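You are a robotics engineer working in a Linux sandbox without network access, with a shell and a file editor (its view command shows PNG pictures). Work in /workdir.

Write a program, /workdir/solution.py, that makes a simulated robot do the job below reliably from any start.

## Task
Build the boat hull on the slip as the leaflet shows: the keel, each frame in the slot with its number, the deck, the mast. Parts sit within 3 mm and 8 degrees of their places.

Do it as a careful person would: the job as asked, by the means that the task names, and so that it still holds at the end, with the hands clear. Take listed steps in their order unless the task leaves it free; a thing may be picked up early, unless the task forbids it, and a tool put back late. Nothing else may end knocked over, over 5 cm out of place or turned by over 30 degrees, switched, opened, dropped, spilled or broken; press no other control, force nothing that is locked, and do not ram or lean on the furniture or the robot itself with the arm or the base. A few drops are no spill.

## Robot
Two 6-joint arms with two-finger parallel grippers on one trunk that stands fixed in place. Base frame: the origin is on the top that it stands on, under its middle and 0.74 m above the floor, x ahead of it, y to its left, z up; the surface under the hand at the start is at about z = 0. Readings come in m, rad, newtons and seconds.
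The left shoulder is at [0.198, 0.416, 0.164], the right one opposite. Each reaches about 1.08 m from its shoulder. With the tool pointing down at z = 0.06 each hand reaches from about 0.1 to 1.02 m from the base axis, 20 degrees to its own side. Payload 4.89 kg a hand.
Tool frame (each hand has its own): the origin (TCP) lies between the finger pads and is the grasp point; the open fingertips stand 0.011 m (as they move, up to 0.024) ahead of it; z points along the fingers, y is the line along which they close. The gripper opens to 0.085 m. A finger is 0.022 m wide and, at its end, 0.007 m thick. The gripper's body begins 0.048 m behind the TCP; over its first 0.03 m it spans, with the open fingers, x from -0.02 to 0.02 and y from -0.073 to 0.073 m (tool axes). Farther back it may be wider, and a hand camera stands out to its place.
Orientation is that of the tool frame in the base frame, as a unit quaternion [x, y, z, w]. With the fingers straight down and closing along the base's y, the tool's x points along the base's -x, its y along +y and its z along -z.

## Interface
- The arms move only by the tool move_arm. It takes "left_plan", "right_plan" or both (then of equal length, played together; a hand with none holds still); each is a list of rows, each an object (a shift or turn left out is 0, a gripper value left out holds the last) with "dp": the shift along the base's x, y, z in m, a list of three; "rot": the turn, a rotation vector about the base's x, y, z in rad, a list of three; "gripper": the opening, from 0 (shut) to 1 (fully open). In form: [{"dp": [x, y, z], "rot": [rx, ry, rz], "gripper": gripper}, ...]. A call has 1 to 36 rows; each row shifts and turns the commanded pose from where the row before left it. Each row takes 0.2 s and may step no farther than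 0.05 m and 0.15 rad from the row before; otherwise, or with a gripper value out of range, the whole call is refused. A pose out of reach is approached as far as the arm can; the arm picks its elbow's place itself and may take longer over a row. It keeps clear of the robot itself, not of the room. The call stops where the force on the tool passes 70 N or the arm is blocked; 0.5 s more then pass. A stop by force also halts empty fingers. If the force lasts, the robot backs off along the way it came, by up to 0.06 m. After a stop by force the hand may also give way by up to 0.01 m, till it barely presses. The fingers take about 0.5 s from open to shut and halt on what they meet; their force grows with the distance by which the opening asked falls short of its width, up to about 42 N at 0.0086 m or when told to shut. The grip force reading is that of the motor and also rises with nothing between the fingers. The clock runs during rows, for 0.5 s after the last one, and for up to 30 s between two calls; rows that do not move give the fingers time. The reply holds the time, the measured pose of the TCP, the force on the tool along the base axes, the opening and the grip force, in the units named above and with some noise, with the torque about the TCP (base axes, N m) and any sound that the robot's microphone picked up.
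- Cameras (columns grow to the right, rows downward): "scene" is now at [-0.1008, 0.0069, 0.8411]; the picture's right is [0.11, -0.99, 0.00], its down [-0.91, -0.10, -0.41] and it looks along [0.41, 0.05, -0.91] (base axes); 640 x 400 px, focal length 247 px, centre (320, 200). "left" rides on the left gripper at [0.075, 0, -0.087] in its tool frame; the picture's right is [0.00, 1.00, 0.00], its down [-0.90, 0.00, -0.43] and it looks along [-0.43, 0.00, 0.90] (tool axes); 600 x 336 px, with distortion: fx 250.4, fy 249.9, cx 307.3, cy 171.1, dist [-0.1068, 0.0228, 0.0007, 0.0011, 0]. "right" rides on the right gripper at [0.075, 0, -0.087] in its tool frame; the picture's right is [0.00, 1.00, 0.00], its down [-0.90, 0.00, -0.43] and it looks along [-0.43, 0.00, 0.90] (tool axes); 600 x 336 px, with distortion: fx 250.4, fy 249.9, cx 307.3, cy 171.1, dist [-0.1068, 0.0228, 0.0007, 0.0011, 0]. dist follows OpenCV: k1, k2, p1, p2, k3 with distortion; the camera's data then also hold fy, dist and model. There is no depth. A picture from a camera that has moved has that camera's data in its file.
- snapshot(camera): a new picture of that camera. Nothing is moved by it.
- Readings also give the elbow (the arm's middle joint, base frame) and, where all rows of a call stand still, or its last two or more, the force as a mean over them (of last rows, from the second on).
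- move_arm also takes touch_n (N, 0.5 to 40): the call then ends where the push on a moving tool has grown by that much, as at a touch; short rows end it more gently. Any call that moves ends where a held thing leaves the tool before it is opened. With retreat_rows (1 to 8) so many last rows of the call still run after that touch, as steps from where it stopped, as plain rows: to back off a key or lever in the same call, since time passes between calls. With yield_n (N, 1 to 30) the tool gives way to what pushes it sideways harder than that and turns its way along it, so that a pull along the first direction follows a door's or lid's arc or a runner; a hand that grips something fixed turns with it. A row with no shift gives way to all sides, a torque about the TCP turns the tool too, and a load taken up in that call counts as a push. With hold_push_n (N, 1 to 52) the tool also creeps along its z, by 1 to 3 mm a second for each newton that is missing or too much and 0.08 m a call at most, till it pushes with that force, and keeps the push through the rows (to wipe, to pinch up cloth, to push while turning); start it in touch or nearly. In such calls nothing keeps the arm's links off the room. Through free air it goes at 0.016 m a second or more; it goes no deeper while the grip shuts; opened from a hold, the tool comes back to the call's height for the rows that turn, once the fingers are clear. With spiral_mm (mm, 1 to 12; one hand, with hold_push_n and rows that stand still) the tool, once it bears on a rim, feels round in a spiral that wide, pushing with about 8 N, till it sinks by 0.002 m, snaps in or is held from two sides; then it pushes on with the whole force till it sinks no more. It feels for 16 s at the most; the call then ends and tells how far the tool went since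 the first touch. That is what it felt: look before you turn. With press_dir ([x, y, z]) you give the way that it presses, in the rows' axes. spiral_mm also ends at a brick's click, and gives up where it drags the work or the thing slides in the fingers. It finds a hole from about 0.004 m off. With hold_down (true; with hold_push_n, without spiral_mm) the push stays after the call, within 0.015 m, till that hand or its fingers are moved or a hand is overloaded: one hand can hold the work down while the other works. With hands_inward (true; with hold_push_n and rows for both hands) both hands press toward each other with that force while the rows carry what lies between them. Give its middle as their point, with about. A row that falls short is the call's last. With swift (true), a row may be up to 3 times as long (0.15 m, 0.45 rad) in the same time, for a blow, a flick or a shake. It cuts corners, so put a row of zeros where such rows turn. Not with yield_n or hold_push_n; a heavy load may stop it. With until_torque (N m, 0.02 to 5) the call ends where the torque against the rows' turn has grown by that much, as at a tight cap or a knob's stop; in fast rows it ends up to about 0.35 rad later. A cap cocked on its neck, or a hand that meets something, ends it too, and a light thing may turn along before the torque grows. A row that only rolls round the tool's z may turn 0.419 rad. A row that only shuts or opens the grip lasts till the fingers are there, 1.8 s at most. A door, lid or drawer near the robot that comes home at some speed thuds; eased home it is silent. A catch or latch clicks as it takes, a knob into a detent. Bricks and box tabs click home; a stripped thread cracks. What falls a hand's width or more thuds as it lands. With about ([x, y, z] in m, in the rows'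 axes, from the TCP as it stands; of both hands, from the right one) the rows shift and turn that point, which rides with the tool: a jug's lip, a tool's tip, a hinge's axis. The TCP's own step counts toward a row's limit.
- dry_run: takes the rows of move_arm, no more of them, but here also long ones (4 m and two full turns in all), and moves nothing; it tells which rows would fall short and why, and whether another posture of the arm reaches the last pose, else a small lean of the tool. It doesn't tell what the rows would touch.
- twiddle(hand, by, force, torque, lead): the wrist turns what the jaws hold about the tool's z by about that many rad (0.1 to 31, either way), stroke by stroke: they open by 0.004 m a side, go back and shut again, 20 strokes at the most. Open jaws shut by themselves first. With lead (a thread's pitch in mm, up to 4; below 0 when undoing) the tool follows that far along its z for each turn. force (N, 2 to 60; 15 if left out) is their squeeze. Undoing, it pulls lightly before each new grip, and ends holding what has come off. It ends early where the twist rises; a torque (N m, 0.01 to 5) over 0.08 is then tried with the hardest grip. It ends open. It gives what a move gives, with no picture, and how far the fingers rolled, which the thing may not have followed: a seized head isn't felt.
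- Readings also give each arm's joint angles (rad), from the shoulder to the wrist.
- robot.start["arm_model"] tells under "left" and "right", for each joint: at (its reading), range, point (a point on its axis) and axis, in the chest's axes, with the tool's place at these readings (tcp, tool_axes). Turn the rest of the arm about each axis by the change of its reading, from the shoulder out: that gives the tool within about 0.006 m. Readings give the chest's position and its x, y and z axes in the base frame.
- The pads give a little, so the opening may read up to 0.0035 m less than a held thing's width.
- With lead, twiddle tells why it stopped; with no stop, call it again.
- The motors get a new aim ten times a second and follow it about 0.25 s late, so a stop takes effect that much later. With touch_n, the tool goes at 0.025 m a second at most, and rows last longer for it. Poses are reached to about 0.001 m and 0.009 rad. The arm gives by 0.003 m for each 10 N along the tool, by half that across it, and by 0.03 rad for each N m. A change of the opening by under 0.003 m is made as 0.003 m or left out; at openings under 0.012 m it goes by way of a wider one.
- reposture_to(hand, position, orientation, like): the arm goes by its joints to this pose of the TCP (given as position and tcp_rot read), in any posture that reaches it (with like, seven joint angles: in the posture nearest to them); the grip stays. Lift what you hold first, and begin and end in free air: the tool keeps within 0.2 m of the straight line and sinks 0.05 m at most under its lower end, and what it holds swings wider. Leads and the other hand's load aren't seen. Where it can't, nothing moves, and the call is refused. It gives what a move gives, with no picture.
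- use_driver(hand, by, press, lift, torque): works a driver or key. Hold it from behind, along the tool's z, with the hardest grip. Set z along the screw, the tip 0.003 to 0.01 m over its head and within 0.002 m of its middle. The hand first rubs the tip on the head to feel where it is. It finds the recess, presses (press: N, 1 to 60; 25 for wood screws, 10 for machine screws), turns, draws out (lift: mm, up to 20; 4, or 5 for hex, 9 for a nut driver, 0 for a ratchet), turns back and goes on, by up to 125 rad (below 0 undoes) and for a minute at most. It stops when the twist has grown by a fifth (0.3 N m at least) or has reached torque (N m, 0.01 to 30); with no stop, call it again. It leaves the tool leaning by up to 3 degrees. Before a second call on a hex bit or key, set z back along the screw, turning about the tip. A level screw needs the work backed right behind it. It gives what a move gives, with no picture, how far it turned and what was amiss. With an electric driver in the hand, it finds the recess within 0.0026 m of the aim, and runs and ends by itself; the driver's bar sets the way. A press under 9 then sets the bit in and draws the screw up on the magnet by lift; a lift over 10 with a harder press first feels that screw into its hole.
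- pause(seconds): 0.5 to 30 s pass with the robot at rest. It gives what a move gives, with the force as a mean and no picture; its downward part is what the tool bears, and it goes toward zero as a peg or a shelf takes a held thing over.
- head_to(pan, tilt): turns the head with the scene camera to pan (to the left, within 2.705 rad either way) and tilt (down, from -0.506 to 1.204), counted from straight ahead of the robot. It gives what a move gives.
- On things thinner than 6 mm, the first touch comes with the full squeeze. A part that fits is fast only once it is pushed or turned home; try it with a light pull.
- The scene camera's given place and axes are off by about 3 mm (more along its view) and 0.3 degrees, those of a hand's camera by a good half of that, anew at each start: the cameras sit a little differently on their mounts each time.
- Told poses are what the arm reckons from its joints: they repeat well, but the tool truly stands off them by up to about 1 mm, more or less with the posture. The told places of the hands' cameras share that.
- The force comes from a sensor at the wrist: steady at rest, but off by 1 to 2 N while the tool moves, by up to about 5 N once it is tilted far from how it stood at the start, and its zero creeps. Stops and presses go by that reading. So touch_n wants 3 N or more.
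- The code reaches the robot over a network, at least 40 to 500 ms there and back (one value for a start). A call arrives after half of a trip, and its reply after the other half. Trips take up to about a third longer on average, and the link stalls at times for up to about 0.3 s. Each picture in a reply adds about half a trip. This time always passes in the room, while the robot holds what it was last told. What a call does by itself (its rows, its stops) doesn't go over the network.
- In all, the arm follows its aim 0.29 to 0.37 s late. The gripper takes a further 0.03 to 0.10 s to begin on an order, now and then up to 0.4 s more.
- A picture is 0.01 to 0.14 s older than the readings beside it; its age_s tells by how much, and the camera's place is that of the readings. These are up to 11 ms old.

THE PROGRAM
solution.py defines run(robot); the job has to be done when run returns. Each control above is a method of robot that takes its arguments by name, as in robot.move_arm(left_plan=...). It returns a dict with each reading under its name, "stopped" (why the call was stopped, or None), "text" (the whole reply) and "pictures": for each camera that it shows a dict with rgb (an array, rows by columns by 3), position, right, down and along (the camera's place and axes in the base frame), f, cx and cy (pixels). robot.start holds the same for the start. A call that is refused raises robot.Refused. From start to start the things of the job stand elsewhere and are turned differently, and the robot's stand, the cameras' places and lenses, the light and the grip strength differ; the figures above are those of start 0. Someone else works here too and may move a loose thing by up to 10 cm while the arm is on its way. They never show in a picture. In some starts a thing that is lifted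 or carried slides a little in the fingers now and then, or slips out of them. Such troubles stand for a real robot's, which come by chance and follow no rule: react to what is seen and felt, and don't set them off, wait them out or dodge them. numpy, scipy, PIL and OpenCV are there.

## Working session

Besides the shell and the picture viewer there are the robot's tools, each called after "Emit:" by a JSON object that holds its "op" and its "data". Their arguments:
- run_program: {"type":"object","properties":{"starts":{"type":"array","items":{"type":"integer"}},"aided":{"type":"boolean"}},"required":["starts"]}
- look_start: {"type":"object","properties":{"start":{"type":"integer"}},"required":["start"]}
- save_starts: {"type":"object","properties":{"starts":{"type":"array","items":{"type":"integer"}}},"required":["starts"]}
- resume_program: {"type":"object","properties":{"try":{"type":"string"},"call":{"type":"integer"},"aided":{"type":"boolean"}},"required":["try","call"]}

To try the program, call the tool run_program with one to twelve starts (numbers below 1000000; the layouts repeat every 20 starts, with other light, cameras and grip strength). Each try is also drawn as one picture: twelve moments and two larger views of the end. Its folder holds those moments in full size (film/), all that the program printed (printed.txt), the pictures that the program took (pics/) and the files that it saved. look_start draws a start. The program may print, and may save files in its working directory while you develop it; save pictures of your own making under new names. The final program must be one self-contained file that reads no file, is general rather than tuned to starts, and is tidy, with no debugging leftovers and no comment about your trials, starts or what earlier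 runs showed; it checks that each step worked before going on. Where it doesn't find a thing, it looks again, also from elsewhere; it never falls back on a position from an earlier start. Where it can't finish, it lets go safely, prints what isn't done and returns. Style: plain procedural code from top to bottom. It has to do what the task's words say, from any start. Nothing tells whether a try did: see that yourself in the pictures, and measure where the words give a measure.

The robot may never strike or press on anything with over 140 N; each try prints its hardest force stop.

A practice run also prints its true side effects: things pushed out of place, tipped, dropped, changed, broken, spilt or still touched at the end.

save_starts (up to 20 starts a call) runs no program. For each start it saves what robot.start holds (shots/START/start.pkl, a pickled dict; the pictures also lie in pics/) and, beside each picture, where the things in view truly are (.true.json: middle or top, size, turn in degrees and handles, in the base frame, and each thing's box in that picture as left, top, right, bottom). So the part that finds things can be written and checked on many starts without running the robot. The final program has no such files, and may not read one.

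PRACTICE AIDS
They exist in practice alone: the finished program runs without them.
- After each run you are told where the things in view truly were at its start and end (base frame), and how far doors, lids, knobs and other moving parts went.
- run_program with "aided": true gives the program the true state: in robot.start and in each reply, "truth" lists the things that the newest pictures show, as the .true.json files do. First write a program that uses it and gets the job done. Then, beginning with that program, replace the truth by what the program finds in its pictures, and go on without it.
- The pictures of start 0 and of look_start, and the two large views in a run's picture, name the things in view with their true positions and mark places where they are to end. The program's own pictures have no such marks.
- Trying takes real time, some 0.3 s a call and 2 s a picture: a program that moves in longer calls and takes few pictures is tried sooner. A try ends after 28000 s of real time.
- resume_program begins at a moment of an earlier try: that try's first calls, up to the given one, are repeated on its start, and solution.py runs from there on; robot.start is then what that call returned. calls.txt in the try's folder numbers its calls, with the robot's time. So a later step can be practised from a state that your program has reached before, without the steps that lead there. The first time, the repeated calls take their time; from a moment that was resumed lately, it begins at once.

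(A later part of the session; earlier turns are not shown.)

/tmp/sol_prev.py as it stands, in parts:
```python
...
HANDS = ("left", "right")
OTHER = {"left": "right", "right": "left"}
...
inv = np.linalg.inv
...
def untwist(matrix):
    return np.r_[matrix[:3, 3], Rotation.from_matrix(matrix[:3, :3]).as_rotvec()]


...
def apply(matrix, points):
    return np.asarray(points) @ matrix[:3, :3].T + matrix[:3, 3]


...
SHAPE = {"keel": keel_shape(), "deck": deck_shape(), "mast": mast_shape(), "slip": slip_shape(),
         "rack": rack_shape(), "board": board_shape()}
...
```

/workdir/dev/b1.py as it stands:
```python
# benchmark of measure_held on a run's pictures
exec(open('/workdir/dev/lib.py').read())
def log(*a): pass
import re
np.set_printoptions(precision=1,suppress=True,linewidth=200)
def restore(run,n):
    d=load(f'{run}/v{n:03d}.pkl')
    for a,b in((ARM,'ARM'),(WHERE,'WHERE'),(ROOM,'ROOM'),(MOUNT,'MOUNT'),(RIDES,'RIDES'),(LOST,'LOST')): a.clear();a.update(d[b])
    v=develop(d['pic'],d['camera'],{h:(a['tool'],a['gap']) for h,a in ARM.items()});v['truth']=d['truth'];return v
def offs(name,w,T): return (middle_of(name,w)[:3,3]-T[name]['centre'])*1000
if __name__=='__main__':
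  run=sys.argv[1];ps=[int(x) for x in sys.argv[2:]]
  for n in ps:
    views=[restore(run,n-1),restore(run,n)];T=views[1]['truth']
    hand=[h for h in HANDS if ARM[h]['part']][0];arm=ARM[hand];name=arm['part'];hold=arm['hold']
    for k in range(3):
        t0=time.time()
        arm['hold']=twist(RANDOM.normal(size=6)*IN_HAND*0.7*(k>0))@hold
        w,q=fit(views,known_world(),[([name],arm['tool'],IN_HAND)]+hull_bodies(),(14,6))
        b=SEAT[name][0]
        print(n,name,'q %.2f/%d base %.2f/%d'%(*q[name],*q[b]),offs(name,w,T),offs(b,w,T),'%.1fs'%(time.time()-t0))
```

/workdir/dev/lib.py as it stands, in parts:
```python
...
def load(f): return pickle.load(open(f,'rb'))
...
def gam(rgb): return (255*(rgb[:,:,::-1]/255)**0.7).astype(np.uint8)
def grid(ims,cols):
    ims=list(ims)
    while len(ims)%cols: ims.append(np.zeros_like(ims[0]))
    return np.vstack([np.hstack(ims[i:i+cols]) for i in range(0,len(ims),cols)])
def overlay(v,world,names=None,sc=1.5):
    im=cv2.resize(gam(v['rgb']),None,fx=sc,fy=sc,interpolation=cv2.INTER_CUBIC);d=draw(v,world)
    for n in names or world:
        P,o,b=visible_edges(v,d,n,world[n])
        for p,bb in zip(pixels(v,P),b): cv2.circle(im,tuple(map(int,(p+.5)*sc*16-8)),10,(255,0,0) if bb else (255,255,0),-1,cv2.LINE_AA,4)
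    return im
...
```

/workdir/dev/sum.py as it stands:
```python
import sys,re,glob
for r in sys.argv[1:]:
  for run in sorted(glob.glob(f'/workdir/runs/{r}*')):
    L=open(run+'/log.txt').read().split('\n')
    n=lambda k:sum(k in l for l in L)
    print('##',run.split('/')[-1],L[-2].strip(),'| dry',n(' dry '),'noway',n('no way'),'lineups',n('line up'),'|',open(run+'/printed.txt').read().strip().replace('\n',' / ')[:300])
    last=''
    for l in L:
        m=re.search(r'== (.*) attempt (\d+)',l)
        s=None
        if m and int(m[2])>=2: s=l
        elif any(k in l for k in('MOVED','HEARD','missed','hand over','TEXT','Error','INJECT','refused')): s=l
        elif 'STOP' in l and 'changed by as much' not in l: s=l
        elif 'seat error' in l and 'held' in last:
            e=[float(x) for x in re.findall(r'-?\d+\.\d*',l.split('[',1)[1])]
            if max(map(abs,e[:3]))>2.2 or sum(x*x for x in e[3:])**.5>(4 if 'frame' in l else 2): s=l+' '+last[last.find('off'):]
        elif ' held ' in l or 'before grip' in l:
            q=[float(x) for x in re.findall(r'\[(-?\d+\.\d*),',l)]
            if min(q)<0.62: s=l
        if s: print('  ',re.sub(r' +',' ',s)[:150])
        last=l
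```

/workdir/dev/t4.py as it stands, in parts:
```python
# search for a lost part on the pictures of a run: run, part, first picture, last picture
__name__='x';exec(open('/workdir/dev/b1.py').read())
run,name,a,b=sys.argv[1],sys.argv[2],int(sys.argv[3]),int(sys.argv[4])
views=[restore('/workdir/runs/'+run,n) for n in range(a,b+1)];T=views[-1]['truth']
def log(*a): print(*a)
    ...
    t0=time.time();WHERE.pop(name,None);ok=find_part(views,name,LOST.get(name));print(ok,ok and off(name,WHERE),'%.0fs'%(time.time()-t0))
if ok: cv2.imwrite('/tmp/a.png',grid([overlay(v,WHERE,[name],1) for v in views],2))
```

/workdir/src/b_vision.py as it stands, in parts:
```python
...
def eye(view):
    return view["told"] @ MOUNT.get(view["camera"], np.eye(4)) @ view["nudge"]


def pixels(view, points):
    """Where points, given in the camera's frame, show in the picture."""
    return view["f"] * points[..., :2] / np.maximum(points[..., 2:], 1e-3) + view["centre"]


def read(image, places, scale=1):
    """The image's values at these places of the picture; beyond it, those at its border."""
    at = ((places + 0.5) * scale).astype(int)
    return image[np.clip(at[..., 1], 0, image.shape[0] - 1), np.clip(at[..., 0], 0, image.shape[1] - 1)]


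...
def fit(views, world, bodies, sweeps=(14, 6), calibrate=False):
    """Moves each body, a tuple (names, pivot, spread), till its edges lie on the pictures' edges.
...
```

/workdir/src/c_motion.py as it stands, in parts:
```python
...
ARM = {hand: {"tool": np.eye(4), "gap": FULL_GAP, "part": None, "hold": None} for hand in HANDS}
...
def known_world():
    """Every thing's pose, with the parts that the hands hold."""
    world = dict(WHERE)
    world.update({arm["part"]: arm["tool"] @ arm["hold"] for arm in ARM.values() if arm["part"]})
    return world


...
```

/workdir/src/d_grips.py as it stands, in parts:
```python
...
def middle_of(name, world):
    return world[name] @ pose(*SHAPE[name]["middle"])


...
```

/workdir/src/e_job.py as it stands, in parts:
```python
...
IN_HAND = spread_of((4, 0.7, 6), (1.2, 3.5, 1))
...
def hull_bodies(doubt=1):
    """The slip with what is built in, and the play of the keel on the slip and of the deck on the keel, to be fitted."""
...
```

```bash
cd /workdir; python3 dev/sum.py 014
```

```text
## 014_start0 837.0 #521 p140 END cpu 231 | dry 6 noway 56 lineups 11 | Not done: frame 2, frame 3, frame 4, frame 5, deck, mast.
    206.7 #134 p37 hand over frame 2 cost 0.52 [0.34 0.02 0.135]
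    236.3 #148 p39 == frame 2 attempt 2 hand right lost []
    277.2 #178 p56 seat error frame 2 [-0.3 0.4 4.9] [ 0.2 2.8 -0.3] proud 6.9 off(0.7 -0.7 5.2 tilt 0/2) rel(0.7 -0.7 5.3) slid [-1.2 0.3 -0.6]
    279.6 #179 p56 MOVED keel [0.26, 0.055, 0.055] 20.0 -> [0.258, 0.054, 0.098] 21.0 3
    279.6 #179 p56 MOVED frame 1 [0.334, 0.082, 0.058] 110.0 -> [0.332, 0.082, 0.103] 111.0 3
    279.6 #181 p58 held frame 2 [0.57, 157.0] [0.54, 228.49] off(-0.1 0.3 4.5 tilt 1/2) rel(-1.7 -0.7 47.6) slid [0.1 0.3 0.9]
    279.6 #181 p58 held frame 2 [0.56, 165.0] [0.55, 228.97] off(-0.6 -0.5 4.8 tilt 0/2) rel(-1.7 -1.1 47.9) slid [0.6 1.1 0.3]
    288.9 #185 p60 hand over frame 2 cost 1.34 [ 0.34 -0.031 0.134]
    291.3 #187 p60 MOVED keel [0.258, 0.054, 0.098] 21.0 -> [0.305, -0.034, 0.154] -1.0 13
    291.3 #187 p60 MOVED frame 1 [0.332, 0.082, 0.102] 111.0 -> [0.384, -0.036, 0.159] 89.0 14
    301.1 #195 p62 MOVED keel [0.305, -0.034, 0.154] -1.0 -> [0.305, -0.033, 0.15] -1.0 13
    301.1 #195 p62 MOVED frame 1 [0.384, -0.036, 0.159] 89.0 -> [0.384, -0.036, 0.156] 89.0 14
    308.0 #199 p62 == frame 2 attempt 3 hand left lost []
    314.0 #201 p62 MOVED keel [0.304, -0.033, 0.15] -1.0 -> [0.324, 0.082, 0.113] -160.0 4
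    314.0 #201 p62 MOVED frame 1 [0.383, -0.036, 0.156] 89.0 -> [0.25, 0.055, 0.119] -70.0 4
    328.8 #208 p62 hand over frame 2 cost 0.52 [0.34 0.02 0.135]
    341.6 #210 p62 MOVED keel [0.324, 0.082, 0.112] -160.0 -> [0.304, 0.013, 0.154] -1.0 17
    341.6 #210 p62 MOVED frame 1 [0.25, 0.055, 0.118] -70.0 -> [0.383, 0.011, 0.159] 90.0 18
    351.3 #218 p64 MOVED keel [0.304, 0.013, 0.154] -1.0 -> [0.304, 0.014, 0.15] -1.0 18
    358.2 #222 p64 == frame 2 attempt 4 hand right lost []
    360.2 #224 p64 MOVED keel [0.304, 0.014, 0.15] -1.0 -> [0.261, 0.053, 0.108] 20.0 9
    360.2 #224 p64 MOVED frame 1 [0.383, 0.011, 0.156] 90.0 -> [0.335, 0.079, 0.116] 110.0 10
    365.7 #230 p67 held frame 2 [0.69, 179.0] [0.55, 184.7] off(-0.3 1.7 2.3 tilt 11/8) rel(0.9 -0.6 55.4) slid [ 6.6 -0.3 -3.4]
    365.7 #230 p67 held frame 2 [0.68, 181.0] [0.54, 176.03] off(-0.4 1.9 2.0 tilt 11/8) rel(0.7 -0.4 55.2) slid [ 6.6 -0.1 -3. ]
    376.8 #236 p69 MOVED keel [0.261, 0.053, 0.108] 20.0 -> [0.284, -0.017, 0.021] 14.0 85
    376.8 #236 p69 MOVED frame 1 [0.336, 0.079, 0.116] 110.0 -> [0.362, -0.004, 0.023] 111.0 83
    376.8 #237 p69 MOVED frame 1 [0.362, -0.004, 0.023] 111.0 -> [0.362, -0.003, 0.023] 105.0 81
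    380.6 #242 p72 held frame 2 [0.93, 163.0] [0.49, 171.32] off(0.6 -0.1 1.0 tilt 8/8) rel(23.6 -71.3 -32.8) slid [ 6.9 -0.3 -2.4]
    380.6 #242 p72 held frame 2 [0.91, 167.0] [0.5, 168.9] off(0.4 -0.2 0.8 tilt 8/8) rel(25.5 -72.5 -33.5) slid [ 7.1 -0.2 -2.2]
    397.3 #254 p77 held frame 2 [0.99, 143.0] [0.46, 94.07] off(-0.4 0.0 0.2 tilt 8/8) rel(23.8 -70.7 -33.7) slid [ 6.5 -0.1 -1.5]
    397.3 #254 p77 held frame 2 [0.97, 117.0] [0.46, 91.1] off(-0.6 0.1 0.4 tilt 8/8) rel(23.2 -70.6 -33.7) slid [ 6.4 -0. -1.7]
    408.6 #258 p79 hand over frame 2 cost 1.34 [ 0.34 -0.029 0.133]
    427.4 #272 p81 == frame 2 attempt 5 hand left lost []
    446.6 #281 p81 hand over frame 2 cost 0.52 [0.34 0.02 0.135]
    475.1 #295 p83 == frame 2 attempt 6 hand right lost []
    482.6 #303 p86 held frame 2 [0.92, 174.0] [0.49, 145.18] off(-0.9 -0.3 1.5 tilt 6/7) rel(23.3 -70.6 -32.3) slid [ 5. -0.2 -3.9]
    482.6 #303 p86 held frame 2 [0.94, 172.0] [0.5, 146.8] off(-1.3 -0.1 0.5 tilt 7/7) rel(22.7 -70.7 -33.1) slid [ 5.3 0.1 -2.9]
    496.8 #315 p91 held frame 2 [0.92, 168.0] [0.49, 168.22] off(-0.3 0.4 0.8 tilt 7/7) rel(23.1 -71.1 -33.0) slid [ 5.4 -0.5 -3.2]
    496.8 #315 p91 held frame 2 [0.92, 167.0] [0.49, 167.13] off(0.3 0.3 0.6 tilt 7/7) rel(23.5 -71.4 -32.8) slid [ 5.8 -1.1 -3.2]
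    513.0 #327 p96 held frame 2 [0.99, 146.0] [0.46, 93.75] off(-0.5 0.6 -0.0 tilt 7/7) rel(23.4 -70.2 -33.9) slid [ 4.9 0.2 -2.3]
    513.0 #327 p96 held frame 2 [0.99, 146.0] [0.46, 94.3] off(-0.9 0.4 0.3 tilt 7/7) rel(23.2 -70.5 -34.0) slid [ 4.8 0.5 -2.6]
    523.5 #331 p98 hand over frame 2 cost 1.34 [ 0.34 -0.029 0.133]
    542.2 #345 p100 == frame 2 attempt 7 hand left lost []
    562.9 #354 p100 hand over frame 2 cost 0.52 [0.34 0.02 0.135]
    592.2 #368 p102 == frame 2 attempt 8 hand right lost []
    599.6 #376 p105 held frame 2 [0.94, 173.0] [0.49, 142.26] off(-0.4 0.5 -0.1 tilt 8/8) rel(23.4 -70.3 -33.9) slid [ 4.9 0.1 -2.6]
    599.6 #376 p105 held frame 2 [0.95, 175.0] [0.49, 141.22] off(-0.8 0.2 -0.2 tilt 8/8) rel(23.3 -70.2 -34.0) slid [ 5.1 0.4 -2.6]
    613.1 #388 p110 held frame 2 [0.91, 163.0] [0.49, 170.36] off(0.2 0.1 1.0 tilt 8/8) rel(24.9 -70.8 -32.9) slid [ 5.3 -0.3 -3.1]
    613.1 #388 p110 held frame 2 [0.92, 165.0] [0.49, 166.92] off(0.7 0.1 1.0 tilt 8/8) rel(24.0 -70.9 -32.6) slid [ 5.4 -0.8 -3.1]
    628.9 #400 p115 held frame 2 [0.98, 141.0] [0.46, 94.87] off(-0.5 0.6 0.6 tilt 8/8) rel(23.8 -70.5 -33.4) slid [ 4.6 -0.1 -2.5]
    628.9 #400 p115 held frame 2 [0.99, 143.0] [0.46, 91.24] off(-0.8 0.8 0.7 tilt 8/8) rel(22.6 -70.0 -33.3) slid [ 4.4 0.1 -2.4]
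    639.6 #404 p117 hand over frame 2 cost 1.34 [ 0.34 -0.029 0.133]
    658.5 #418 p119 == frame 2 attempt 9 hand left lost []
    678.1 #427 p119 hand over frame 2 cost 0.52 [0.34 0.02 0.135]
    708.9 #441 p121 == frame 2 attempt 10 hand right lost []
    716.6 #449 p124 held frame 2 [0.94, 171.0] [0.49, 136.82] off(-1.1 0.2 0.4 tilt 6/6) rel(23.1 -70.5 -33.5) slid [ 4.1 0.1 -1.9]
    716.6 #449 p124 held frame 2 [0.95, 172.0] [0.49, 138.04] off(-1.3 -0.4 0.2 tilt 6/6) rel(22.8 -70.8 -33.6) slid [ 4.9 0.3 -2. ]
    731.0 #461 p129 held frame 2 [0.92, 168.0] [0.49, 170.09] off(-0.6 1.1 0.4 tilt 7/6) rel(23.7 -69.7 -33.4) slid [ 4.7 -0.1 -2.3]
    731.0 #461 p129 held frame 2 [0.92, 165.0] [0.49, 168.85] off(-0.0 0.8 0.2 tilt 7/6) rel(23.1 -70.4 -33.2) slid [ 5.1 -0.5 -2.4]
    747.0 #473 p134 held frame 2 [0.99, 141.0] [0.46, 93.75] off(-0.8 0.2 -0.2 tilt 7/7) rel(23.7 -71.1 -34.2) slid [ 4.6 -0. -1.5]
    747.0 #473 p134 held frame 2 [0.99, 144.0] [0.46, 89.26] off(-1.2 0.2 -0.1 tilt 7/7) rel(22.7 -70.1 -34.0) slid [ 4.5 0.2 -1.6]
    757.7 #477 p136 hand over frame 2 cost 1.34 [ 0.34 -0.029 0.133]
    776.9 #491 p138 == frame 2 attempt 11 hand left lost []
    798.1 #500 p138 hand over frame 2 cost 0.52 [0.34 0.02 0.135]
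    830.0 #517 p140 MOVED keel [0.284, -0.016, 0.021] 14.0 -> [0.282, -0.014, 0.027] 12.0 84
    830.0 #517 p140 MOVED frame 1 [0.362, -0.002, 0.023] 104.0 -> [0.361, -0.003, 0.023] 79.0 81
    831.1 #518 p140 MOVED frame 1 [0.361, -0.003, 0.023] 79.0 -> [0.361, -0.002, 0.023] 84.0 79
    831.1 #518 p140 MOVED frame 2 [0.38, 0.009, 0.056] 90.0 -> [0.384, 0.042, 0.051] 93.0 49
    832.8 #519 p140 MOVED frame 2 [0.384, 0.042, 0.051] 93.0 -> [0.422, 0.061, 0.013] 176.0 76
## 014_start1 766.6 #473 p203 END cpu 112 | dry 0 noway 5 lineups 59 | The hull is built.
    222.2 #131 p44 seat error frame 2 [ 0.6 -0.2 4.1] [-0.8 -1.9 0.1] proud 5.5 off(-1.4 -0.6 4.3 tilt 1/1) rel(-1.1 0.2 4.5) slid [ 0.8 -0.1 -3.2]
    431.6 #277 p103 before grip [0.42, 22.0] [0.86, 60.07] off(1.1 -2.6 0.0 tilt 1/0)
    487.7 #311 p120 seat error mast [-0.6 0.9 6.6] [-0.4 0.7 -0. ] proud 6.7 off(1.1 -0.9 7.1 tilt 1/0) rel(0.6 -0.0 7.1) slid [-0.6 0.1 0.9]
    528.1 #336 p136 seat error mast [ 1.8 -0.5 11.4] [ 0.3 0.1 -0. ] proud 11.4 off(0.6 0.9 11.9 tilt 1/1) rel(0.0 1.0 11.9) slid [ 1.1 -0.3 -3.7]
    531.5 #337 p136 MOVED keel [0.283, -0.02, 0.055] 142.0 -> [0.279, -0.017, 0.058] 142.0 1
    531.5 #337 p136 MOVED frame 1 [0.221, 0.028, 0.058] -128.0 -> [0.217, 0.031, 0.063] -128.0 1
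    531.5 #337 p136 MOVED frame 2 [0.256, 0.001, 0.058] -128.0 -> [0.252, 0.004, 0.062] -128.0 1
    531.5 #337 p136 MOVED frame 3 [0.291, -0.026, 0.058] -128.0 -> [0.286, -0.023, 0.061] -128.0 1
    531.5 #337 p136 MOVED frame 4 [0.325, -0.053, 0.058] -128.0 -> [0.321, -0.05, 0.06] -128.0 1
    531.5 #337 p136 MOVED frame 5 [0.36, -0.08, 0.058] -128.0 -> [0.356, -0.077, 0.059] -128.0 1
    531.5 #337 p136 MOVED deck [0.283, -0.02, 0.101] 142.0 -> [0.279, -0.018, 0.104] 142.0 1
    537.4 #341 p136 MOVED keel [0.279, -0.017, 0.058] 142.0 -> [0.284, -0.021, 0.055] 142.0 0
    537.4 #341 p136 MOVED frame 1 [0.217, 0.031, 0.063] -128.0 -> [0.222, 0.028, 0.058] -128.0 0
    537.4 #341 p136 MOVED frame 2 [0.252, 0.004, 0.062] -128.0 -> [0.257, 0.0, 0.058] -128.0 0
    537.4 #341 p136 MOVED frame 3 [0.286, -0.023, 0.061] -128.0 -> [0.292, -0.027, 0.058] -128.0 0
    537.4 #341 p136 MOVED frame 4 [0.321, -0.05, 0.06] -128.0 -> [0.326, -0.054, 0.058] -128.0 0
    537.4 #341 p136 MOVED frame 5 [0.356, -0.077, 0.059] -128.0 -> [0.361, -0.081, 0.058] -128.0 0
    537.4 #341 p136 MOVED deck [0.279, -0.018, 0.104] 142.0 -> [0.284, -0.021, 0.101] 142.0 0
    550.6 #351 p141 MOVED frame 5 [0.361, -0.081, 0.058] -128.0 -> [0.359, -0.083, 0.058] -128.0 3
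    550.6 #351 p141 MOVED deck [0.284, -0.021, 0.101] 142.0 -> [0.281, -0.025, 0.1] 142.0 3
    564.6 #366 p151 MOVED deck [0.281, -0.023, 0.1] 142.0 -> [0.283, -0.021, 0.101] 142.0 0
    595.1 #381 p161 seat error mast [0.5 0.3 7.4] [-1.8 0.4 0. ] proud 7.5 off(1.0 0.8 7.6 tilt 2/0) rel(0.2 0.2 7.8) slid [ 2.5 -0. -3.6]
    647.0 #405 p172 seat error mast [1.2 0.5 5.8] [-1.1 0.5 -0. ] proud 5.9 off(0.6 -0.1 6.5 tilt 1/1) rel(-0.3 -0.3 6.3) slid [ 0.1 0.2 -0.2]
    682.9 #424 p184 seat error mast [0.1 0.6 6.6] [-1.8 0.7 -0. ] proud 6.8 off(1.7 0.1 7.4 tilt 1/0) rel(0.6 -0.0 7.1) slid [ 0.7 0.1 -1.5]
    686.2 #425 p184 hand over mast cost 2.02 [0.338 0.15 0.102]
    723.2 #439 p186 == mast attempt 2 hand left lost []
## 014_start2 815.4 #426 p169 END cpu 100 | dry 1 noway 3 lineups 43 | The hull is built.
    459.2 #253 p87 before grip [0.4, 22.0] [0.86, 61.1] off(-0.1 -0.7 0.0 tilt 1/0)
    511.8 #278 p98 seat error mast [ 1.3 -1.5 5.8] [-0.7 -0. -0. ] proud 5.9 off(-0.5 2.7 6.6 tilt 0/1) rel(-0.8 1.9 6.3) slid [ 1.1 -0. -1.5]
    556.6 #303 p114 seat error mast [0.2 0.6 6. ] [-0.2 0.3 -0. ] proud 6.0 off(0.3 1.0 6.7 tilt 1/1) rel(0.0 -0.7 6.5) slid [ 1.8 -0.2 -1.9]
    621.6 #336 p131 seat error mast [ 0.2 -1.3 7.5] [ 0.7 -0.2 -0. ] proud 7.5 off(-0.9 0.4 8.2 tilt 2/3) rel(-0.2 -0.8 7.8) slid [-0.1 -0. -0.1]
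    654.0 #349 p139 seat error mast [ 1.5 -0.4 7.8] [ 0.5 -0.4 -0. ] proud 7.9 off(-1.4 -0.4 8.5 tilt 1/2) rel(-0.7 -0.7 8.1) slid [ 0.9 -0.2 -1. ]
    707.7 #370 p148 seat error mast [ 1. -0.1 8.6] [ 0.3 0.4 -0. ] proud 8.6 off(-0.9 -0.3 8.7 tilt 1/1) rel(-0.9 -0.4 9.0) slid [-0.2 0. -1. ]
    740.0 #383 p156 seat error mast [ 0.8 -0.5 8.9] [-0.7 0.6 -0. ] proud 9.0 off(-1.0 -0.2 8.9 tilt 1/1) rel(-0.6 -1.1 9.4) slid [-0.1 0. -0.5]
    749.4 #386 p156 hand over mast cost 1.44 [0.34 0.16 0.109]
    777.9 #400 p158 == mast attempt 2 hand left lost []
## 014_start3 392.0 #302 p110 END cpu 90 | dry 0 noway 2 lineups 24 | The hull is built.
    344.0 #266 p98 seat error deck [ 0.7 -0.1 0.1] [ 0.1 0.7 -0.5] proud 1.9 off(2.4 0.6 0.3 tilt 1/1) rel(0.8 -0.0 0.1) slid [-0.2 0.1 0. ]
    358.9 #276 p101 before grip [0.95, 63.0] [0.61, 37.31] off(-0.1 -0.3 0.1 tilt 1/0)
## 014_start4 837.2 #469 p158 END cpu 125 | dry 0 noway 0 lineups 28 | The hull is built.
    196.0 #100 p32 seat error frame 1 [0.6 0.1 4. ] [-0. -2.9 0. ] proud 5.3 off(0.3 -0.4 4.5 tilt 3/0) rel(-0.5 -0.1 4.6) slid [ 1.7 -0.2 -3.7]
    204.9 #106 p36 seat error frame 1 [-0.1 0.2 3.9] [ 0. -3.5 -0.2] proud 5.5 off(0.5 0.2 4.4 tilt 3/0) rel(0.1 0.8 4.5) slid [ 1.6 -0.1 -3.3]
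    223.4 #114 p36 == frame 1 attempt 2 hand None lost ['frame 1']
    281.2 #146 p45 == frame 1 attempt 3 hand None lost []
    311.1 #156 p46 == frame 1 attempt 4 hand right lost []
    386.5 #207 p69 seat error frame 2 [-0.1 -0.2 4.4] [-1. -2.1 0.4] proud 5.9 off(1.1 -0.1 4.9 tilt 2/0) rel(0.2 -0.1 4.9) slid [ 1.3 -0. -3.7]
    395.2 #213 p73 seat error frame 2 [ 0.2 -0.2 4.4] [-0.9 -2.2 0.3] proud 6.0 off(0.4 -0.7 4.9 tilt 2/0) rel(-0.5 0.1 4.9) slid [ 1. 0. -4.]
    413.7 #221 p73 == frame 2 attempt 2 hand None lost ['frame 2']
    469.3 #253 p82 == frame 2 attempt 3 hand None lost []
    498.1 #263 p83 == frame 2 attempt 4 hand right lost []
    729.9 #405 p137 before grip [0.97, 59.0] [0.54, 29.15] off(-0.2 -1.0 -0.0 tilt 1/0)
    780.9 #436 p146 == mast attempt 2 hand None lost []
    800.6 #444 p147 == mast attempt 3 hand right lost []
## 014_start6 931.1 #540 p227 END cpu 161 | dry 1 noway 18 lineups 67 | The hull is built.
    324.5 #206 p73 before grip [0.61, 73.0] [0.93, 349.52] off(-0.8 -0.2 -0.0 tilt 0/0)
    418.0 #259 p94 seat error deck [ 0.9 -1.1 0.8] [0.9 0.5 0.8] proud 2.3 off(-2.3 1.8 0.8 tilt 1/0) rel(-0.4 1.2 0.8) slid [ 0.1 -0.1 -1.5]
    436.9 #269 p97 before grip [0.39, 22.0] [0.78, 23.11] off(0.5 -0.0 -0.0 tilt 0/0)
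    492.7 #303 p114 seat error mast [ 1.8 -2.2 6. ] [-1.5 -1.1 -0. ] proud 6.1 off(-0.7 3.5 7.0 tilt 3/1) rel(-0.4 3.1 6.5) slid [ 0.3 0. -0.3]
    521.5 #314 p120 MOVED frame 2 [0.284, 0.02, 0.058] -117.0 -> [0.283, 0.017, 0.058] -117.0 4
    521.5 #314 p120 MOVED frame 3 [0.323, 0.0, 0.058] -117.0 -> [0.322, -0.003, 0.058] -117.0 4
    521.5 #314 p120 MOVED frame 4 [0.362, -0.02, 0.058] -117.0 -> [0.361, -0.023, 0.058] -117.0 4
    521.5 #314 p120 MOVED deck [0.316, 0.004, 0.101] 153.0 -> [0.313, -0.001, 0.101] 153.0 4
    521.5 #316 p122 seat error mast [ 0.4 -3.9 53.5] [ 4.9 -0.2 0. ] proud 54.0 off(-0.6 2.6 6.9 tilt 2/4) rel(-0.7 2.2 6.2) slid [ 1.9 0.1 -4.4]
    524.0 #317 p122 MOVED frame 2 [0.283, 0.017, 0.058] -117.0 -> [0.284, 0.02, 0.058] -117.0 0
    524.0 #317 p122 MOVED deck [0.313, -0.001, 0.101] 153.0 -> [0.315, 0.003, 0.101] 153.0 0
    554.1 #345 p137 seat error mast [1.4 0.7 8.3] [-0.4 -0.6 -0. ] proud 8.3 off(-3.1 0.9 -39.0 tilt 0/2) rel(-3.0 0.6 -40.3) slid [ 4.2 0.1 -7.8]
    591.1 #367 p151 seat error mast [ 0.9 -0. 26.7] [ 1.4 -1.1 -0. ] proud 26.9 off(-5.6 1.2 -20.5 tilt 2/3) rel(-4.5 0.0 -20.8) slid [-0.9 -0. 1.9]
    657.3 #390 p162 seat error mast [ 1. 4.8 36.8] [-0.6 -0.1 -0. ] proud 36.8 off(-4.4 -3.3 -10.8 tilt 1/2) rel(-3.2 -4.1 -10.7) slid [ 1. -0.1 0.9]
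    683.4 #400 p168 seat error mast [ 1.2 6.8 37.4] [-1.2 0.4 0. ] proud 37.5 off(-5.2 -3.9 -10.1 tilt 1/4) rel(-4.1 -4.6 -10.0) slid [ 1.7 0. -0.5]
    692.2 #403 p168 hand over mast cost 1.42 [0.339 0.177 0.035]
    718.2 #417 p170 == mast attempt 2 hand left lost []
    746.0 #443 p185 seat error mast [0.4 0.8 3.3] [ 0.3 -0.2 0. ] proud 3.3 off(-0.6 -1.2 3.9 tilt 0/0) rel(-1.2 -0.6 3.8) slid [ 0.9 -0.1 -0.7]
    758.8 #455 p193 seat error mast [0.1 0.6 3.1] [ 0.3 -0.5 0. ] proud 3.1 off(-0.5 -1.1 3.7 tilt 1/0) rel(-0.8 -0.6 3.6) slid [ 0.7 0. -0.9]
    816.5 #482 p206 seat error mast [0.9 1. 7.2] [ 0.3 1.1 -0. ] proud 7.3 off(0.6 -2.4 8.0 tilt 1/2) rel(0.1 -1.7 7.7) slid [ 3.2 0.1 -2.7]
    844.3 #492 p212 seat error mast [1.1 2.8 7. ] [ 1. 1.6 -0. ] proud 7.2 off(0.4 -3.7 8.0 tilt 2/2) rel(-0.9 -3.2 7.5) slid [ 3. -0. -2.9]
    853.8 #498 p212 hand over mast cost 1.42 [0.343 0.165 0.033]
    894.1 #512 p214 == mast attempt 3 hand right lost []
    917.6 #532 p225 seat error mast [-0.1 0.6 2.1] [-0.6 0.3 0. ] proud 2.1 off(-0.8 0.7 2.4 tilt 1/0) rel(-0.6 0.6 2.6) slid [ 0. -0. 0.]
```

```bash
cd /workdir && python3 - <<'E'
s=open('dev/sum.py').read()
s=s.replace("    last=''\n","    last='';shown=0;lastmv=None\n").replace("        if s: print('  ',re.sub(r' +',' ',s)[:150])","""        if s and 'MOVED' in s:
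            k=s.split()[1]
            if k==lastmv: s=None
            lastmv=k
        if s:
            shown+=1
            if shown<=int(os.environ.get('N',14)): print('  ',re.sub(r' +',' ',s)[:140])""").replace("import sys,","import os,sys,")
s=s.replace("if max(map(abs,e[:3]))>2.2 or sum(x*x for x in e[3:])**.5>(4 if 'frame' in l else 2)","if max(map(abs,e[:3]))>2.7 or e[6]>3.2")
s=s.replace("elif ' held ' in l or 'before grip' in l:","elif ' held ' in l:")
open('dev/sum.py','w').write(s)
E
grep -A14 "== mast attempt 0" runs/014_start2/log.txt | tr -s ' ' | cut -c1-170; grep -h "spiral from" runs/014*/log.txt | awk '{print $6,$8}' | tr '\n' ';'; grep -n "spiral" -B2 -A3 runs/014_start4/log.txt | head -24 | tr -s ' ' | cut -c1-190
```

```text
 446.2 #247 p86 == mast attempt 0 hand None lost []
 446.2 #247 p86 seat error mast [ 5.9 443.2 -37.5] [-0.2 0.1 0. ] proud -37.5
 446.2 #247 p86 takes 186 options 60
 446.2 #247 p86 take mast right cost 0.52 [ 0.232 -0.378 0.173] [-0.39 -0. -0.92]
 459.2 #253 p87 before grip [0.4, 22.0] [0.86, 61.1] off(-0.1 -0.7 0.0 tilt 1/0)
 466.6 #256 p87 shut on 0.0085 for 0.009000000000000001
 468.9 #257 p87 == mast attempt 1 hand right lost []
 479.0 #265 p90 held mast [0.79, 131.0] [0.85, 264.03] off(0.1 0.8 4.0 tilt 0/0) rel(0.2 -0.5 3.9) slid [ 0.3 0.2 -4.2]
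 479.0 #265 p90 line up [ 1.6 0.3 23.4] [0.15 0.04 0. ]
 483.0 #268 p92 held mast [0.8, 120.0] [0.86, 281.38] off(0.4 0.9 4.1 tilt 1/0) rel(0.4 -0.3 4.1) slid [ 0.1 0.3 -0.3]
 483.0 #268 p92 line up [0.8 1.2 0.6] [ 0.6 -0.2 0. ]
 486.0 #271 p94 held mast [0.79, 126.0] [0.86, 280.98] off(-0.1 1.3 4.8 tilt 1/0) rel(-0.1 0.1 4.6) slid [ 0.3 0.2 -0.8]
 486.0 #271 p94 line up [0.5 1.7 1.1] [ 0.97 -0.47 0. ]
 489.1 #274 p96 held mast [0.79, 121.0] [0.86, 283.42] off(-0.9 1.8 5.4 tilt 0/1) rel(-0.8 0.5 5.2) slid [ 0.2 0.2 -0.4]
 489.1 #274 p96 line up [0.4 0.6 0.6] [ 0.27 -0.12 0. ]
4.3 True;7.8 True;8.5 True;4.9 True;6.3 True;6.0 True;4.6 True;3.4 True;24.2 True;6.9 True;8.0 True;8.8 True;6.6 False;6.0 True;54.2 True;29.1 True;37.8 True;37.4 True;7.6 True;7.0 True;
```

```bash
cd /workdir && cat > dev/v1.py <<'E'
# crops round a part with the model as fitted after the pair of pictures: run part n [n ...]  (n = the pair's second picture)
__name__='x';exec(open('/workdir/dev/b1.py').read())
def crop(v,w,name,half=70,sc=3,at=None):
    c=pixels(v,apply(inv(eye(v)),[middle_of(name,w)[:3,3] if at is None else at]))[0];o=[]
    for names in ([name],['none']):
        im=overlay(v,{**w},[name],sc) if names==[name] else cv2.resize(gam(v['rgb']),None,fx=sc,fy=sc,interpolation=cv2.INTER_CUBIC)
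        o.append(cv2.getRectSubPix(im,(int(2*half*sc),int(2*half*sc)),tuple(map(float,c*sc))))
    return o
if sys.argv[0].endswith('v1.py'):
  ims=[]
  for spec in sys.argv[1:]:
    run,name,n,half=spec.split(':');run='/workdir/runs/'+run;n=int(n);half=int(half)
    views=[restore(run,n-1),restore(run,n)];T=views[1]['truth']
    hand=[h for h in HANDS if ARM[h]['part']][0];arm=ARM[hand]
    print('prior',offs(name,known_world(),T))
    w,q=fit(views,known_world(),[([name],arm['tool'],IN_HAND)]+hull_bodies(),(14,6));print(q[name],offs(name,w,T))
    v=views[HANDS.index(OTHER[hand])];ims+=crop(v,w,name,half,160/half)+crop(views[HANDS.index(hand)],w,name,half,160/half)
  cv2.imwrite('/tmp/a.png',grid([cv2.resize(i,(320,320)) for i in ims],4))
E
python3 dev/v1.py "014_start2:mast:90:110" "014_start4:frame 1:32:50" "014_start0:frame 2:56:50"
```

```text
prior [-0.6 -0.2 -0. ]
(np.float64(0.7910934184853342), 132) [0.  0.9 3.6]
prior [ 0.  -0.4  0.8]
(np.float64(0.7160148357765542), 80) [ 0.3 -0.4  4.5]
prior [0.6 0.6 4.5]
(np.float64(0.7530545653402805), 115) [ 0.7 -0.7  5.3]
```

View /tmp/a.png

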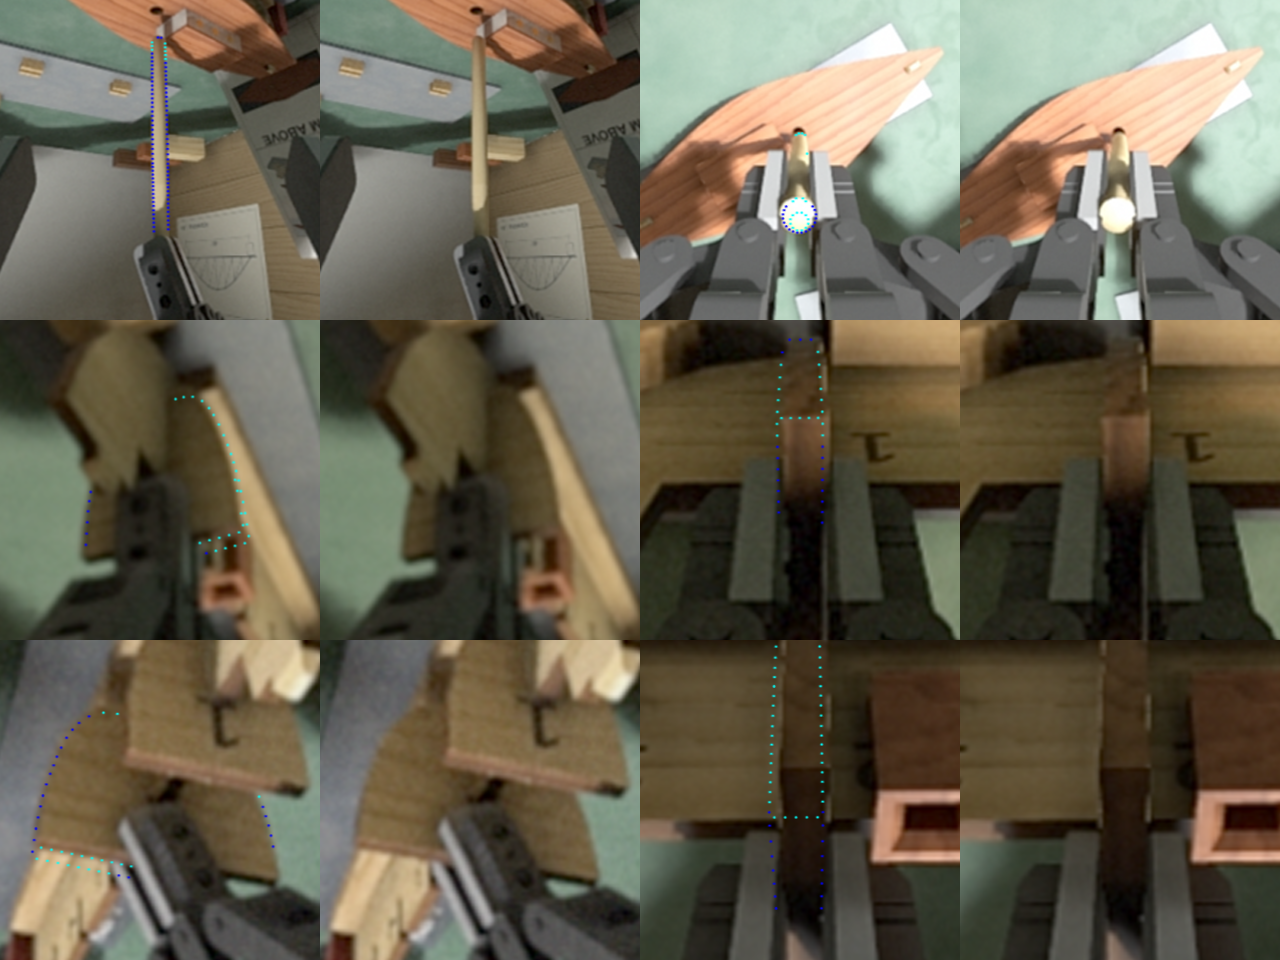

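```bash
cd /workdir && cat > dev/b3.py <<'E'
# carries: for each, the pairs of pictures taken while the part was held
__name__='x';exec(open('/workdir/dev/b1.py').read())
def carries(run):
    out=[];prev=None;key=None
    for f in sorted(glob.glob(run+'/v*.pkl')):
        d=load(f);n=int(f[-7:-4]);held=[(h,a['part']) for h,a in d['ARM'].items() if a['part']]
        if not held: key=None
        elif prev and prev['camera']=='left' and d['camera']=='right' and all(np.allclose(prev['ARM'][h]['tool'],d['ARM'][h]['tool']) for h in HANDS) and prev['ARM'][held[0][0]]['part']:
            if key!=held[0]: key=held[0];out.append((run,*key,[]))
            h,name=key;a=d['ARM'][h]
            if name in d['truth']: out[-1][3].append((n,a['tool'],a['hold'],np.array(d['truth'][name]['centre']),a['gap']))
        prev=d
    return out
if sys.argv[0].endswith('b3.py'):
  for run in sorted(sum([glob.glob('/workdir/runs/'+r+'*') for r in sys.argv[1:]],[])):
    s=[]
    for _,h,name,pairs in carries(run):
        hold=pairs[0][2];m=SHAPE[name]['middle']
        D=[(c-apply(t@hold,m))*1000 for n,t,_,c,g in pairs]
        dz=[round(d[2]) for d in D];dz=[z for i,z in enumerate(dz) if i==0 or abs(z-dz[i-1])>2]
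        s.append('%s %.0f/%s'%(name.replace('frame ','f'),np.linalg.norm(D[0][:2]),','.join(map(str,dz))))
    print(run[-10:],' | '.join(s))
E
python3 dev/b3.py 009 010 014
```

```text
009_start8 keel 0/-1 | f1 1/-5 | f2 0/-2 | f3 1/-2 | f4 0/-1 | f5 2/-2 | deck 1/-2 | mast 1/3
010_start0 keel 1/1 | f1 1/-6 | f2 1/-2 | f2 5/0 | f3 0/0
10_start19 keel 1/-1 | f1 1/-7 | f2 0/0 | f3 1/0 | f4 1/0 | f5 0/0 | deck 0/0 | mast 2/-1
010_start5 keel 1/-1 | f1 1/0 | f2 1/0 | f3 1/1 | f4 1/1 | f5 1/1 | deck 1/-2 | mast 0/0
010_start8 keel 0/0 | f1 1/-1 | f2 1/0 | f3 1/0 | f4 1/0 | f5 1/1 | deck 2/-2 | mast 1/0
014_start0 keel 1/0 | f1 1/-4 | f2 1/-3 | f2 3/2,0 | f2 3/-2 | f2 4/0 | f2 7/2 | f2 4/1 | f2 7/1 | f2 3/1 | f2 7/3 | f2 3/0 | f2 6/1
014_start1 keel 0/0 | f1 2/0 | f2 2/0 | f3 1/0 | f4 2/0 | f5 2/0 | deck 0/-1 | mast 1/1,8,14,20 | mast 2/-7
014_start2 keel 1/-1 | f1 0/0 | f2 1/-1 | f3 1/-1 | f4 1/0 | f5 1/0 | deck 0/-2 | mast 1/0 | mast 2/-5
014_start3 keel 0/0 | f1 1/-1 | f2 0/-1 | f3 2/0 | f4 1/-1 | f5 1/0 | deck 2/0 | mast 1/-1
014_start4 keel 1/0 | f1 0/0 | f1 0/0 | f2 0/0 | f2 1/0 | f3 1/0 | f4 1/0 | f5 1/0 | deck 1/-1 | mast 1/-2
014_start6 keel 1/1 | f1 1/0 | f2 1/0 | f3 2/0 | f4 1/-1 | f5 0/0 | deck 1/-1 | mast 1/0,6,60 | mast 7/8,13,17 | mast 3/-7
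```

```bash
cd /workdir && sed -i "s/^exec(open('\/workdir\/dev\/b3.py').read())/exec(open('\/workdir\/dev\/b3.py').read());__name__='__main__'/" dev/b4.py; export OMP_NUM_THREADS=1 OPENBLAS_NUM_THREADS=1; time P='mast|frame 1|frame 2' python3 dev/b4.py 009 010 014_start1 014_start2 014_start4 014_start6
```

```text
009_start8 frame 1 s0.2/0.9 1.1/0.5 1.2/0.6 0.4/0.7
009_start8 frame 2 1.0/0.5 0.8/0.4 1.7/0.4 1.2/0.4 0.4/0.6
009_start8 mast 1.8/-1.7 1.8/-2.1 1.4/-1.7
010_start0 frame 1 s1.2/0.1 0.8/0.4 1.0/0.4 0.4/0.7
010_start0 frame 2 s3.5/-4.6 3.7/-4.6 3.7/-5.0 4.1/-5.0 3.1/-4.2
010_start0 frame 2 a4.3/1.0 3.4/0.7 a1.0/0.4
10_start19 frame 1 s0.4/0.7 0.7/0.6 0.7/0.6 0.8/0.6 0.2/0.5
10_start19 frame 2 0.5/0.8 1.3/0.2 0.5/0.8
10_start19 mast 0.3/0.2 0.2/-0.1 0.2/1.5 0.3/1.0
010_start5 frame 1 0.9/1.0 0.3/0.4 1.3/1.0
010_start5 frame 2 0.8/0.3 0.3/0.5 0.8/0.4 1.6/-0.4 1.1/-0.3
010_start5 mast 1.0/-0.2 0.8/-0.1 0.7/0.1
010_start8 frame 1 0.6/0.9 0.7/1.1 0.5/0.7
010_start8 frame 2 1.0/0.6 0.9/0.5 0.6/0.6 0.6/0.8
010_start8 mast 0.2/0.9 0.4/1.0 0.6/0.9 0.9/0.4
014_start1 frame 1 1.0/1.1 0.5/0.5 0.6/0.5
014_start1 frame 2 1.2/1.2 0.5/1.3 0.9/1.0 1.3/1.4 0.9/1.5
014_start1 mast 0.4/-1.4 1.1/-1.4 a1.5/6.1 2.0/6.4 2.1/7.3
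014_start1 mast s0.8/0.0 0.6/-0.5 0.7/-0.5 0.6/-0.7 0.8/0.2
014_start2 frame 1 1.0/0.3 0.8/0.3 1.2/0.5
014_start2 frame 2 0.6/1.2 0.5/0.7 0.3/0.7 1.3/0.7
014_start2 mast 2.6/-0.1 3.2/-0.4 2.4/-0.9 1.4/-0.9 a1.0/4.6
014_start2 mast 1.1/5.7 0.7/5.4 0.9/5.2 0.9/5.1
014_start4 frame 1 0.6/0.2 0.4/0.6 0.9/0.4 1.0/0.3 0.6/0.5
014_start4 frame 1 1.1/0.7 1.3/0.8 1.0/0.8 0.6/1.0
014_start4 frame 2 0.7/0.3 1.3/0.4 1.1/1.4 0.2/1.5 0.4/1.0
014_start4 frame 2 1.4/1.0 0.8/0.8 1.1/0.9
014_start4 mast 0.5/1.2 1.1/1.6 0.8/1.7 0.4/1.9
014_start6 frame 1 0.3/1.0 0.4/1.2 0.7/0.9
014_start6 frame 2 0.5/0.9 0.7/0.8 0.6/0.3 1.1/1.2 0.5/0.5
014_start6 mast 0.8/0.1 0.7/0.2 0.9/0.4 1.9/0.2 1.4/0.4
014_start6 mast a1.0/2.2 0.6/2.1 0.1/2.3 0.5/2.1 0.8/2.2
014_start6 mast s2.0/-0.1 1.9/-0.3 2.0/-0.2 0.6/0.1 0.8/0.8
real	1m28.732s
user	2m50.199s
sys	0m3.793s
```

```bash
cd /workdir && export OMP_NUM_THREADS=1 OPENBLAS_NUM_THREADS=1; sed 's/^import multiprocessing as mp/m=SHAPE["mast"];k=m["edges"][...,2].min(1)<0.17;m["edges"]=m["edges"][k];m["meeting"]=m["meeting"][k]\nimport multiprocessing as mp/' dev/b4.py > /tmp/b4.py; P='mast' python3 /tmp/b4.py 009 010 014_start1 014_start2 014_start4 014_start6 014_start3; V=2 K=2 P=mast python3 /tmp/b4.py 014_start2 | head -12 | cut -c1-120
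```

```text
009_start8 mast 1.7/-2.0 1.6/-2.7 1.2/-2.8
10_start19 mast 0.4/0.2 0.2/-0.2 0.2/0.9 0.3/0.3
010_start5 mast 1.0/-0.5 0.6/-0.6 0.7/-0.5
010_start8 mast 0.3/1.1 0.5/1.3 0.7/1.3 1.0/0.6
014_start1 mast 0.3/-1.4 0.5/-1.4 0.6/-1.3 0.4/-1.2 0.4/-0.4
014_start1 mast 0.8/6.7 0.8/6.1 0.7/5.9 0.6/5.4 0.7/6.0
014_start2 mast 1.9/-0.1 2.4/-0.3 2.5/-0.4 2.9/-0.2 0.6/-0.9
014_start2 mast 1.1/5.7 0.7/5.5 0.9/5.4 0.9/5.5
014_start3 mast 0.7/0.7 0.6/-0.3 0.2/0.2
014_start4 mast 0.6/1.5 1.2/1.8 0.8/1.8 0.4/1.8
014_start6 mast 1.3/-0.0 0.6/-0.1 1.9/-0.2 1.4/-0.3 1.4/-0.2
014_start6 mast 1.8/-5.8 1.9/-6.2 1.6/-6.1 2.2/-6.2 1.6/-6.0
014_start6 mast 1.4/5.3 1.4/4.3 1.6/4.1 0.6/3.7 0.8/3.8
014_start2 mast 1.9/-0.1 
90      try 1 [0.82, 97.0] hull 0.85 merit 18.2 [ 0.1 -0.4 -0.1]
      try 0.88 [0.8, 97.0] hull 0.85 merit 14.8 [ 0.2 -0.4 -6.4]
      try 0.75 [0.83, 95.0] hull 0.85 merit 13.8 [-0.   0.4  2.8]
   held mast [ 0.1 -0.4 -0.1] slid [-0.3 -0.1 -0.1]
 2.4/-0.2 
92      try 1 [0.83, 89.0] hull 0.86 merit 17.4 [ 0.9 -0.8 -0.2]
      try 0.88 [0.82, 85.0] hull 0.86 merit 14.4 [ 0.9 -0.7 -6.9]
      try 0.75 [0.83, 91.0] hull 0.86 merit 13.5 [ 0.9 -0.5 -2.3]
   held mast [ 0.9 -0.8 -0.2] slid [-0.3 -0.  -0.1]

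014_start2 mast 1.1/5.7 
```

```bash
cd /workdir && cat > /tmp/q.py <<'E'
exec(open('/workdir/dev/v1.py').read())
run='/workdir/runs/014_start2'
for n in (86,90,92,96):
    views=[restore(run,n-1),restore(run,n)];T=views[1]['truth']
    print(n,{k:(offs(k,known_world(),T).round(1).tolist(),T[k]['tilt'],T[k]['yaw']) for k in('slip','keel','frame 3','deck')})
views=[restore(run,89),restore(run,90)];T=views[1]['truth'];fit_held(views,'right',True);w=known_world()
print({k:offs(k,w,T).round(1).tolist() for k in('slip','keel','frame 3','deck','mast')},[np.degrees(untwist(inv(w['slip'])@w[k])[3:]) for k in('keel','deck')])
ims=[cv2.getRectSubPix(overlay(v,w,['deck','slip'],2),(640,420),tuple(map(float,2*pixels(v,apply(inv(eye(v)),[w['deck'][:3,3]]))[0]))) for v in views]
cv2.imwrite('/tmp/a.png',grid(ims,2))
E
python3 /tmp/q.py
```

```text
86 {'slip': ([0.8, -0.2, -0.0], 0, 171.0), 'keel': ([-0.2, 0.7, -0.1], 0, 171.0), 'frame 3': ([-0.9, 0.0, 0.4], 0, 81.0), 'deck': ([-0.3, 1.3, 0.0], 0, 171.0)}
90 {'slip': ([0.8, 0.1, 0.0], 0, 171.0), 'keel': ([-0.0, 1.0, -0.0], 0, 171.0), 'frame 3': ([-0.7, 0.4, 0.4], 0, 81.0), 'deck': ([-0.1, 1.3, -0.0], 0, 171.0)}
92 {'slip': ([1.0, -0.0, 0.0], 0, 171.0), 'keel': ([-0.2, 0.9, -0.1], 0, 171.0), 'frame 3': ([-0.9, 0.3, 0.4], 0, 81.0), 'deck': ([-0.1, 1.3, 0.0], 0, 171.0)}
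96 {'slip': ([1.2, -0.2, 0.0], 0, 171.0), 'keel': ([-0.1, 0.8, -0.1], 0, 171.0), 'frame 3': ([-0.8, 0.2, 0.4], 0, 81.0), 'deck': ([0.0, 1.2, 0.2], 0, 171.0)}Traceback (most recent call last):
  File "/tmp/q.py", line 6, in <module>
    views=[restore(run,89),restore(run,90)];T=views[1]['truth'];fit_held(views,'right',True);w=known_world()
                                                                ~~~~~~~~^^^^^^^^^^^^^^^^^^^^
  File "/workdir/src/e_job.py", line 265, in fit_held
    log("      try", trust, np.round(quality[name], 2).tolist(), "hull %.2f merit %.1f" % (fits[-1][0], merit), off(name, world, with_hull))
                                                                                                                ^^^
NameError: name 'off' is not defined. Did you mean: 'offs'?
```

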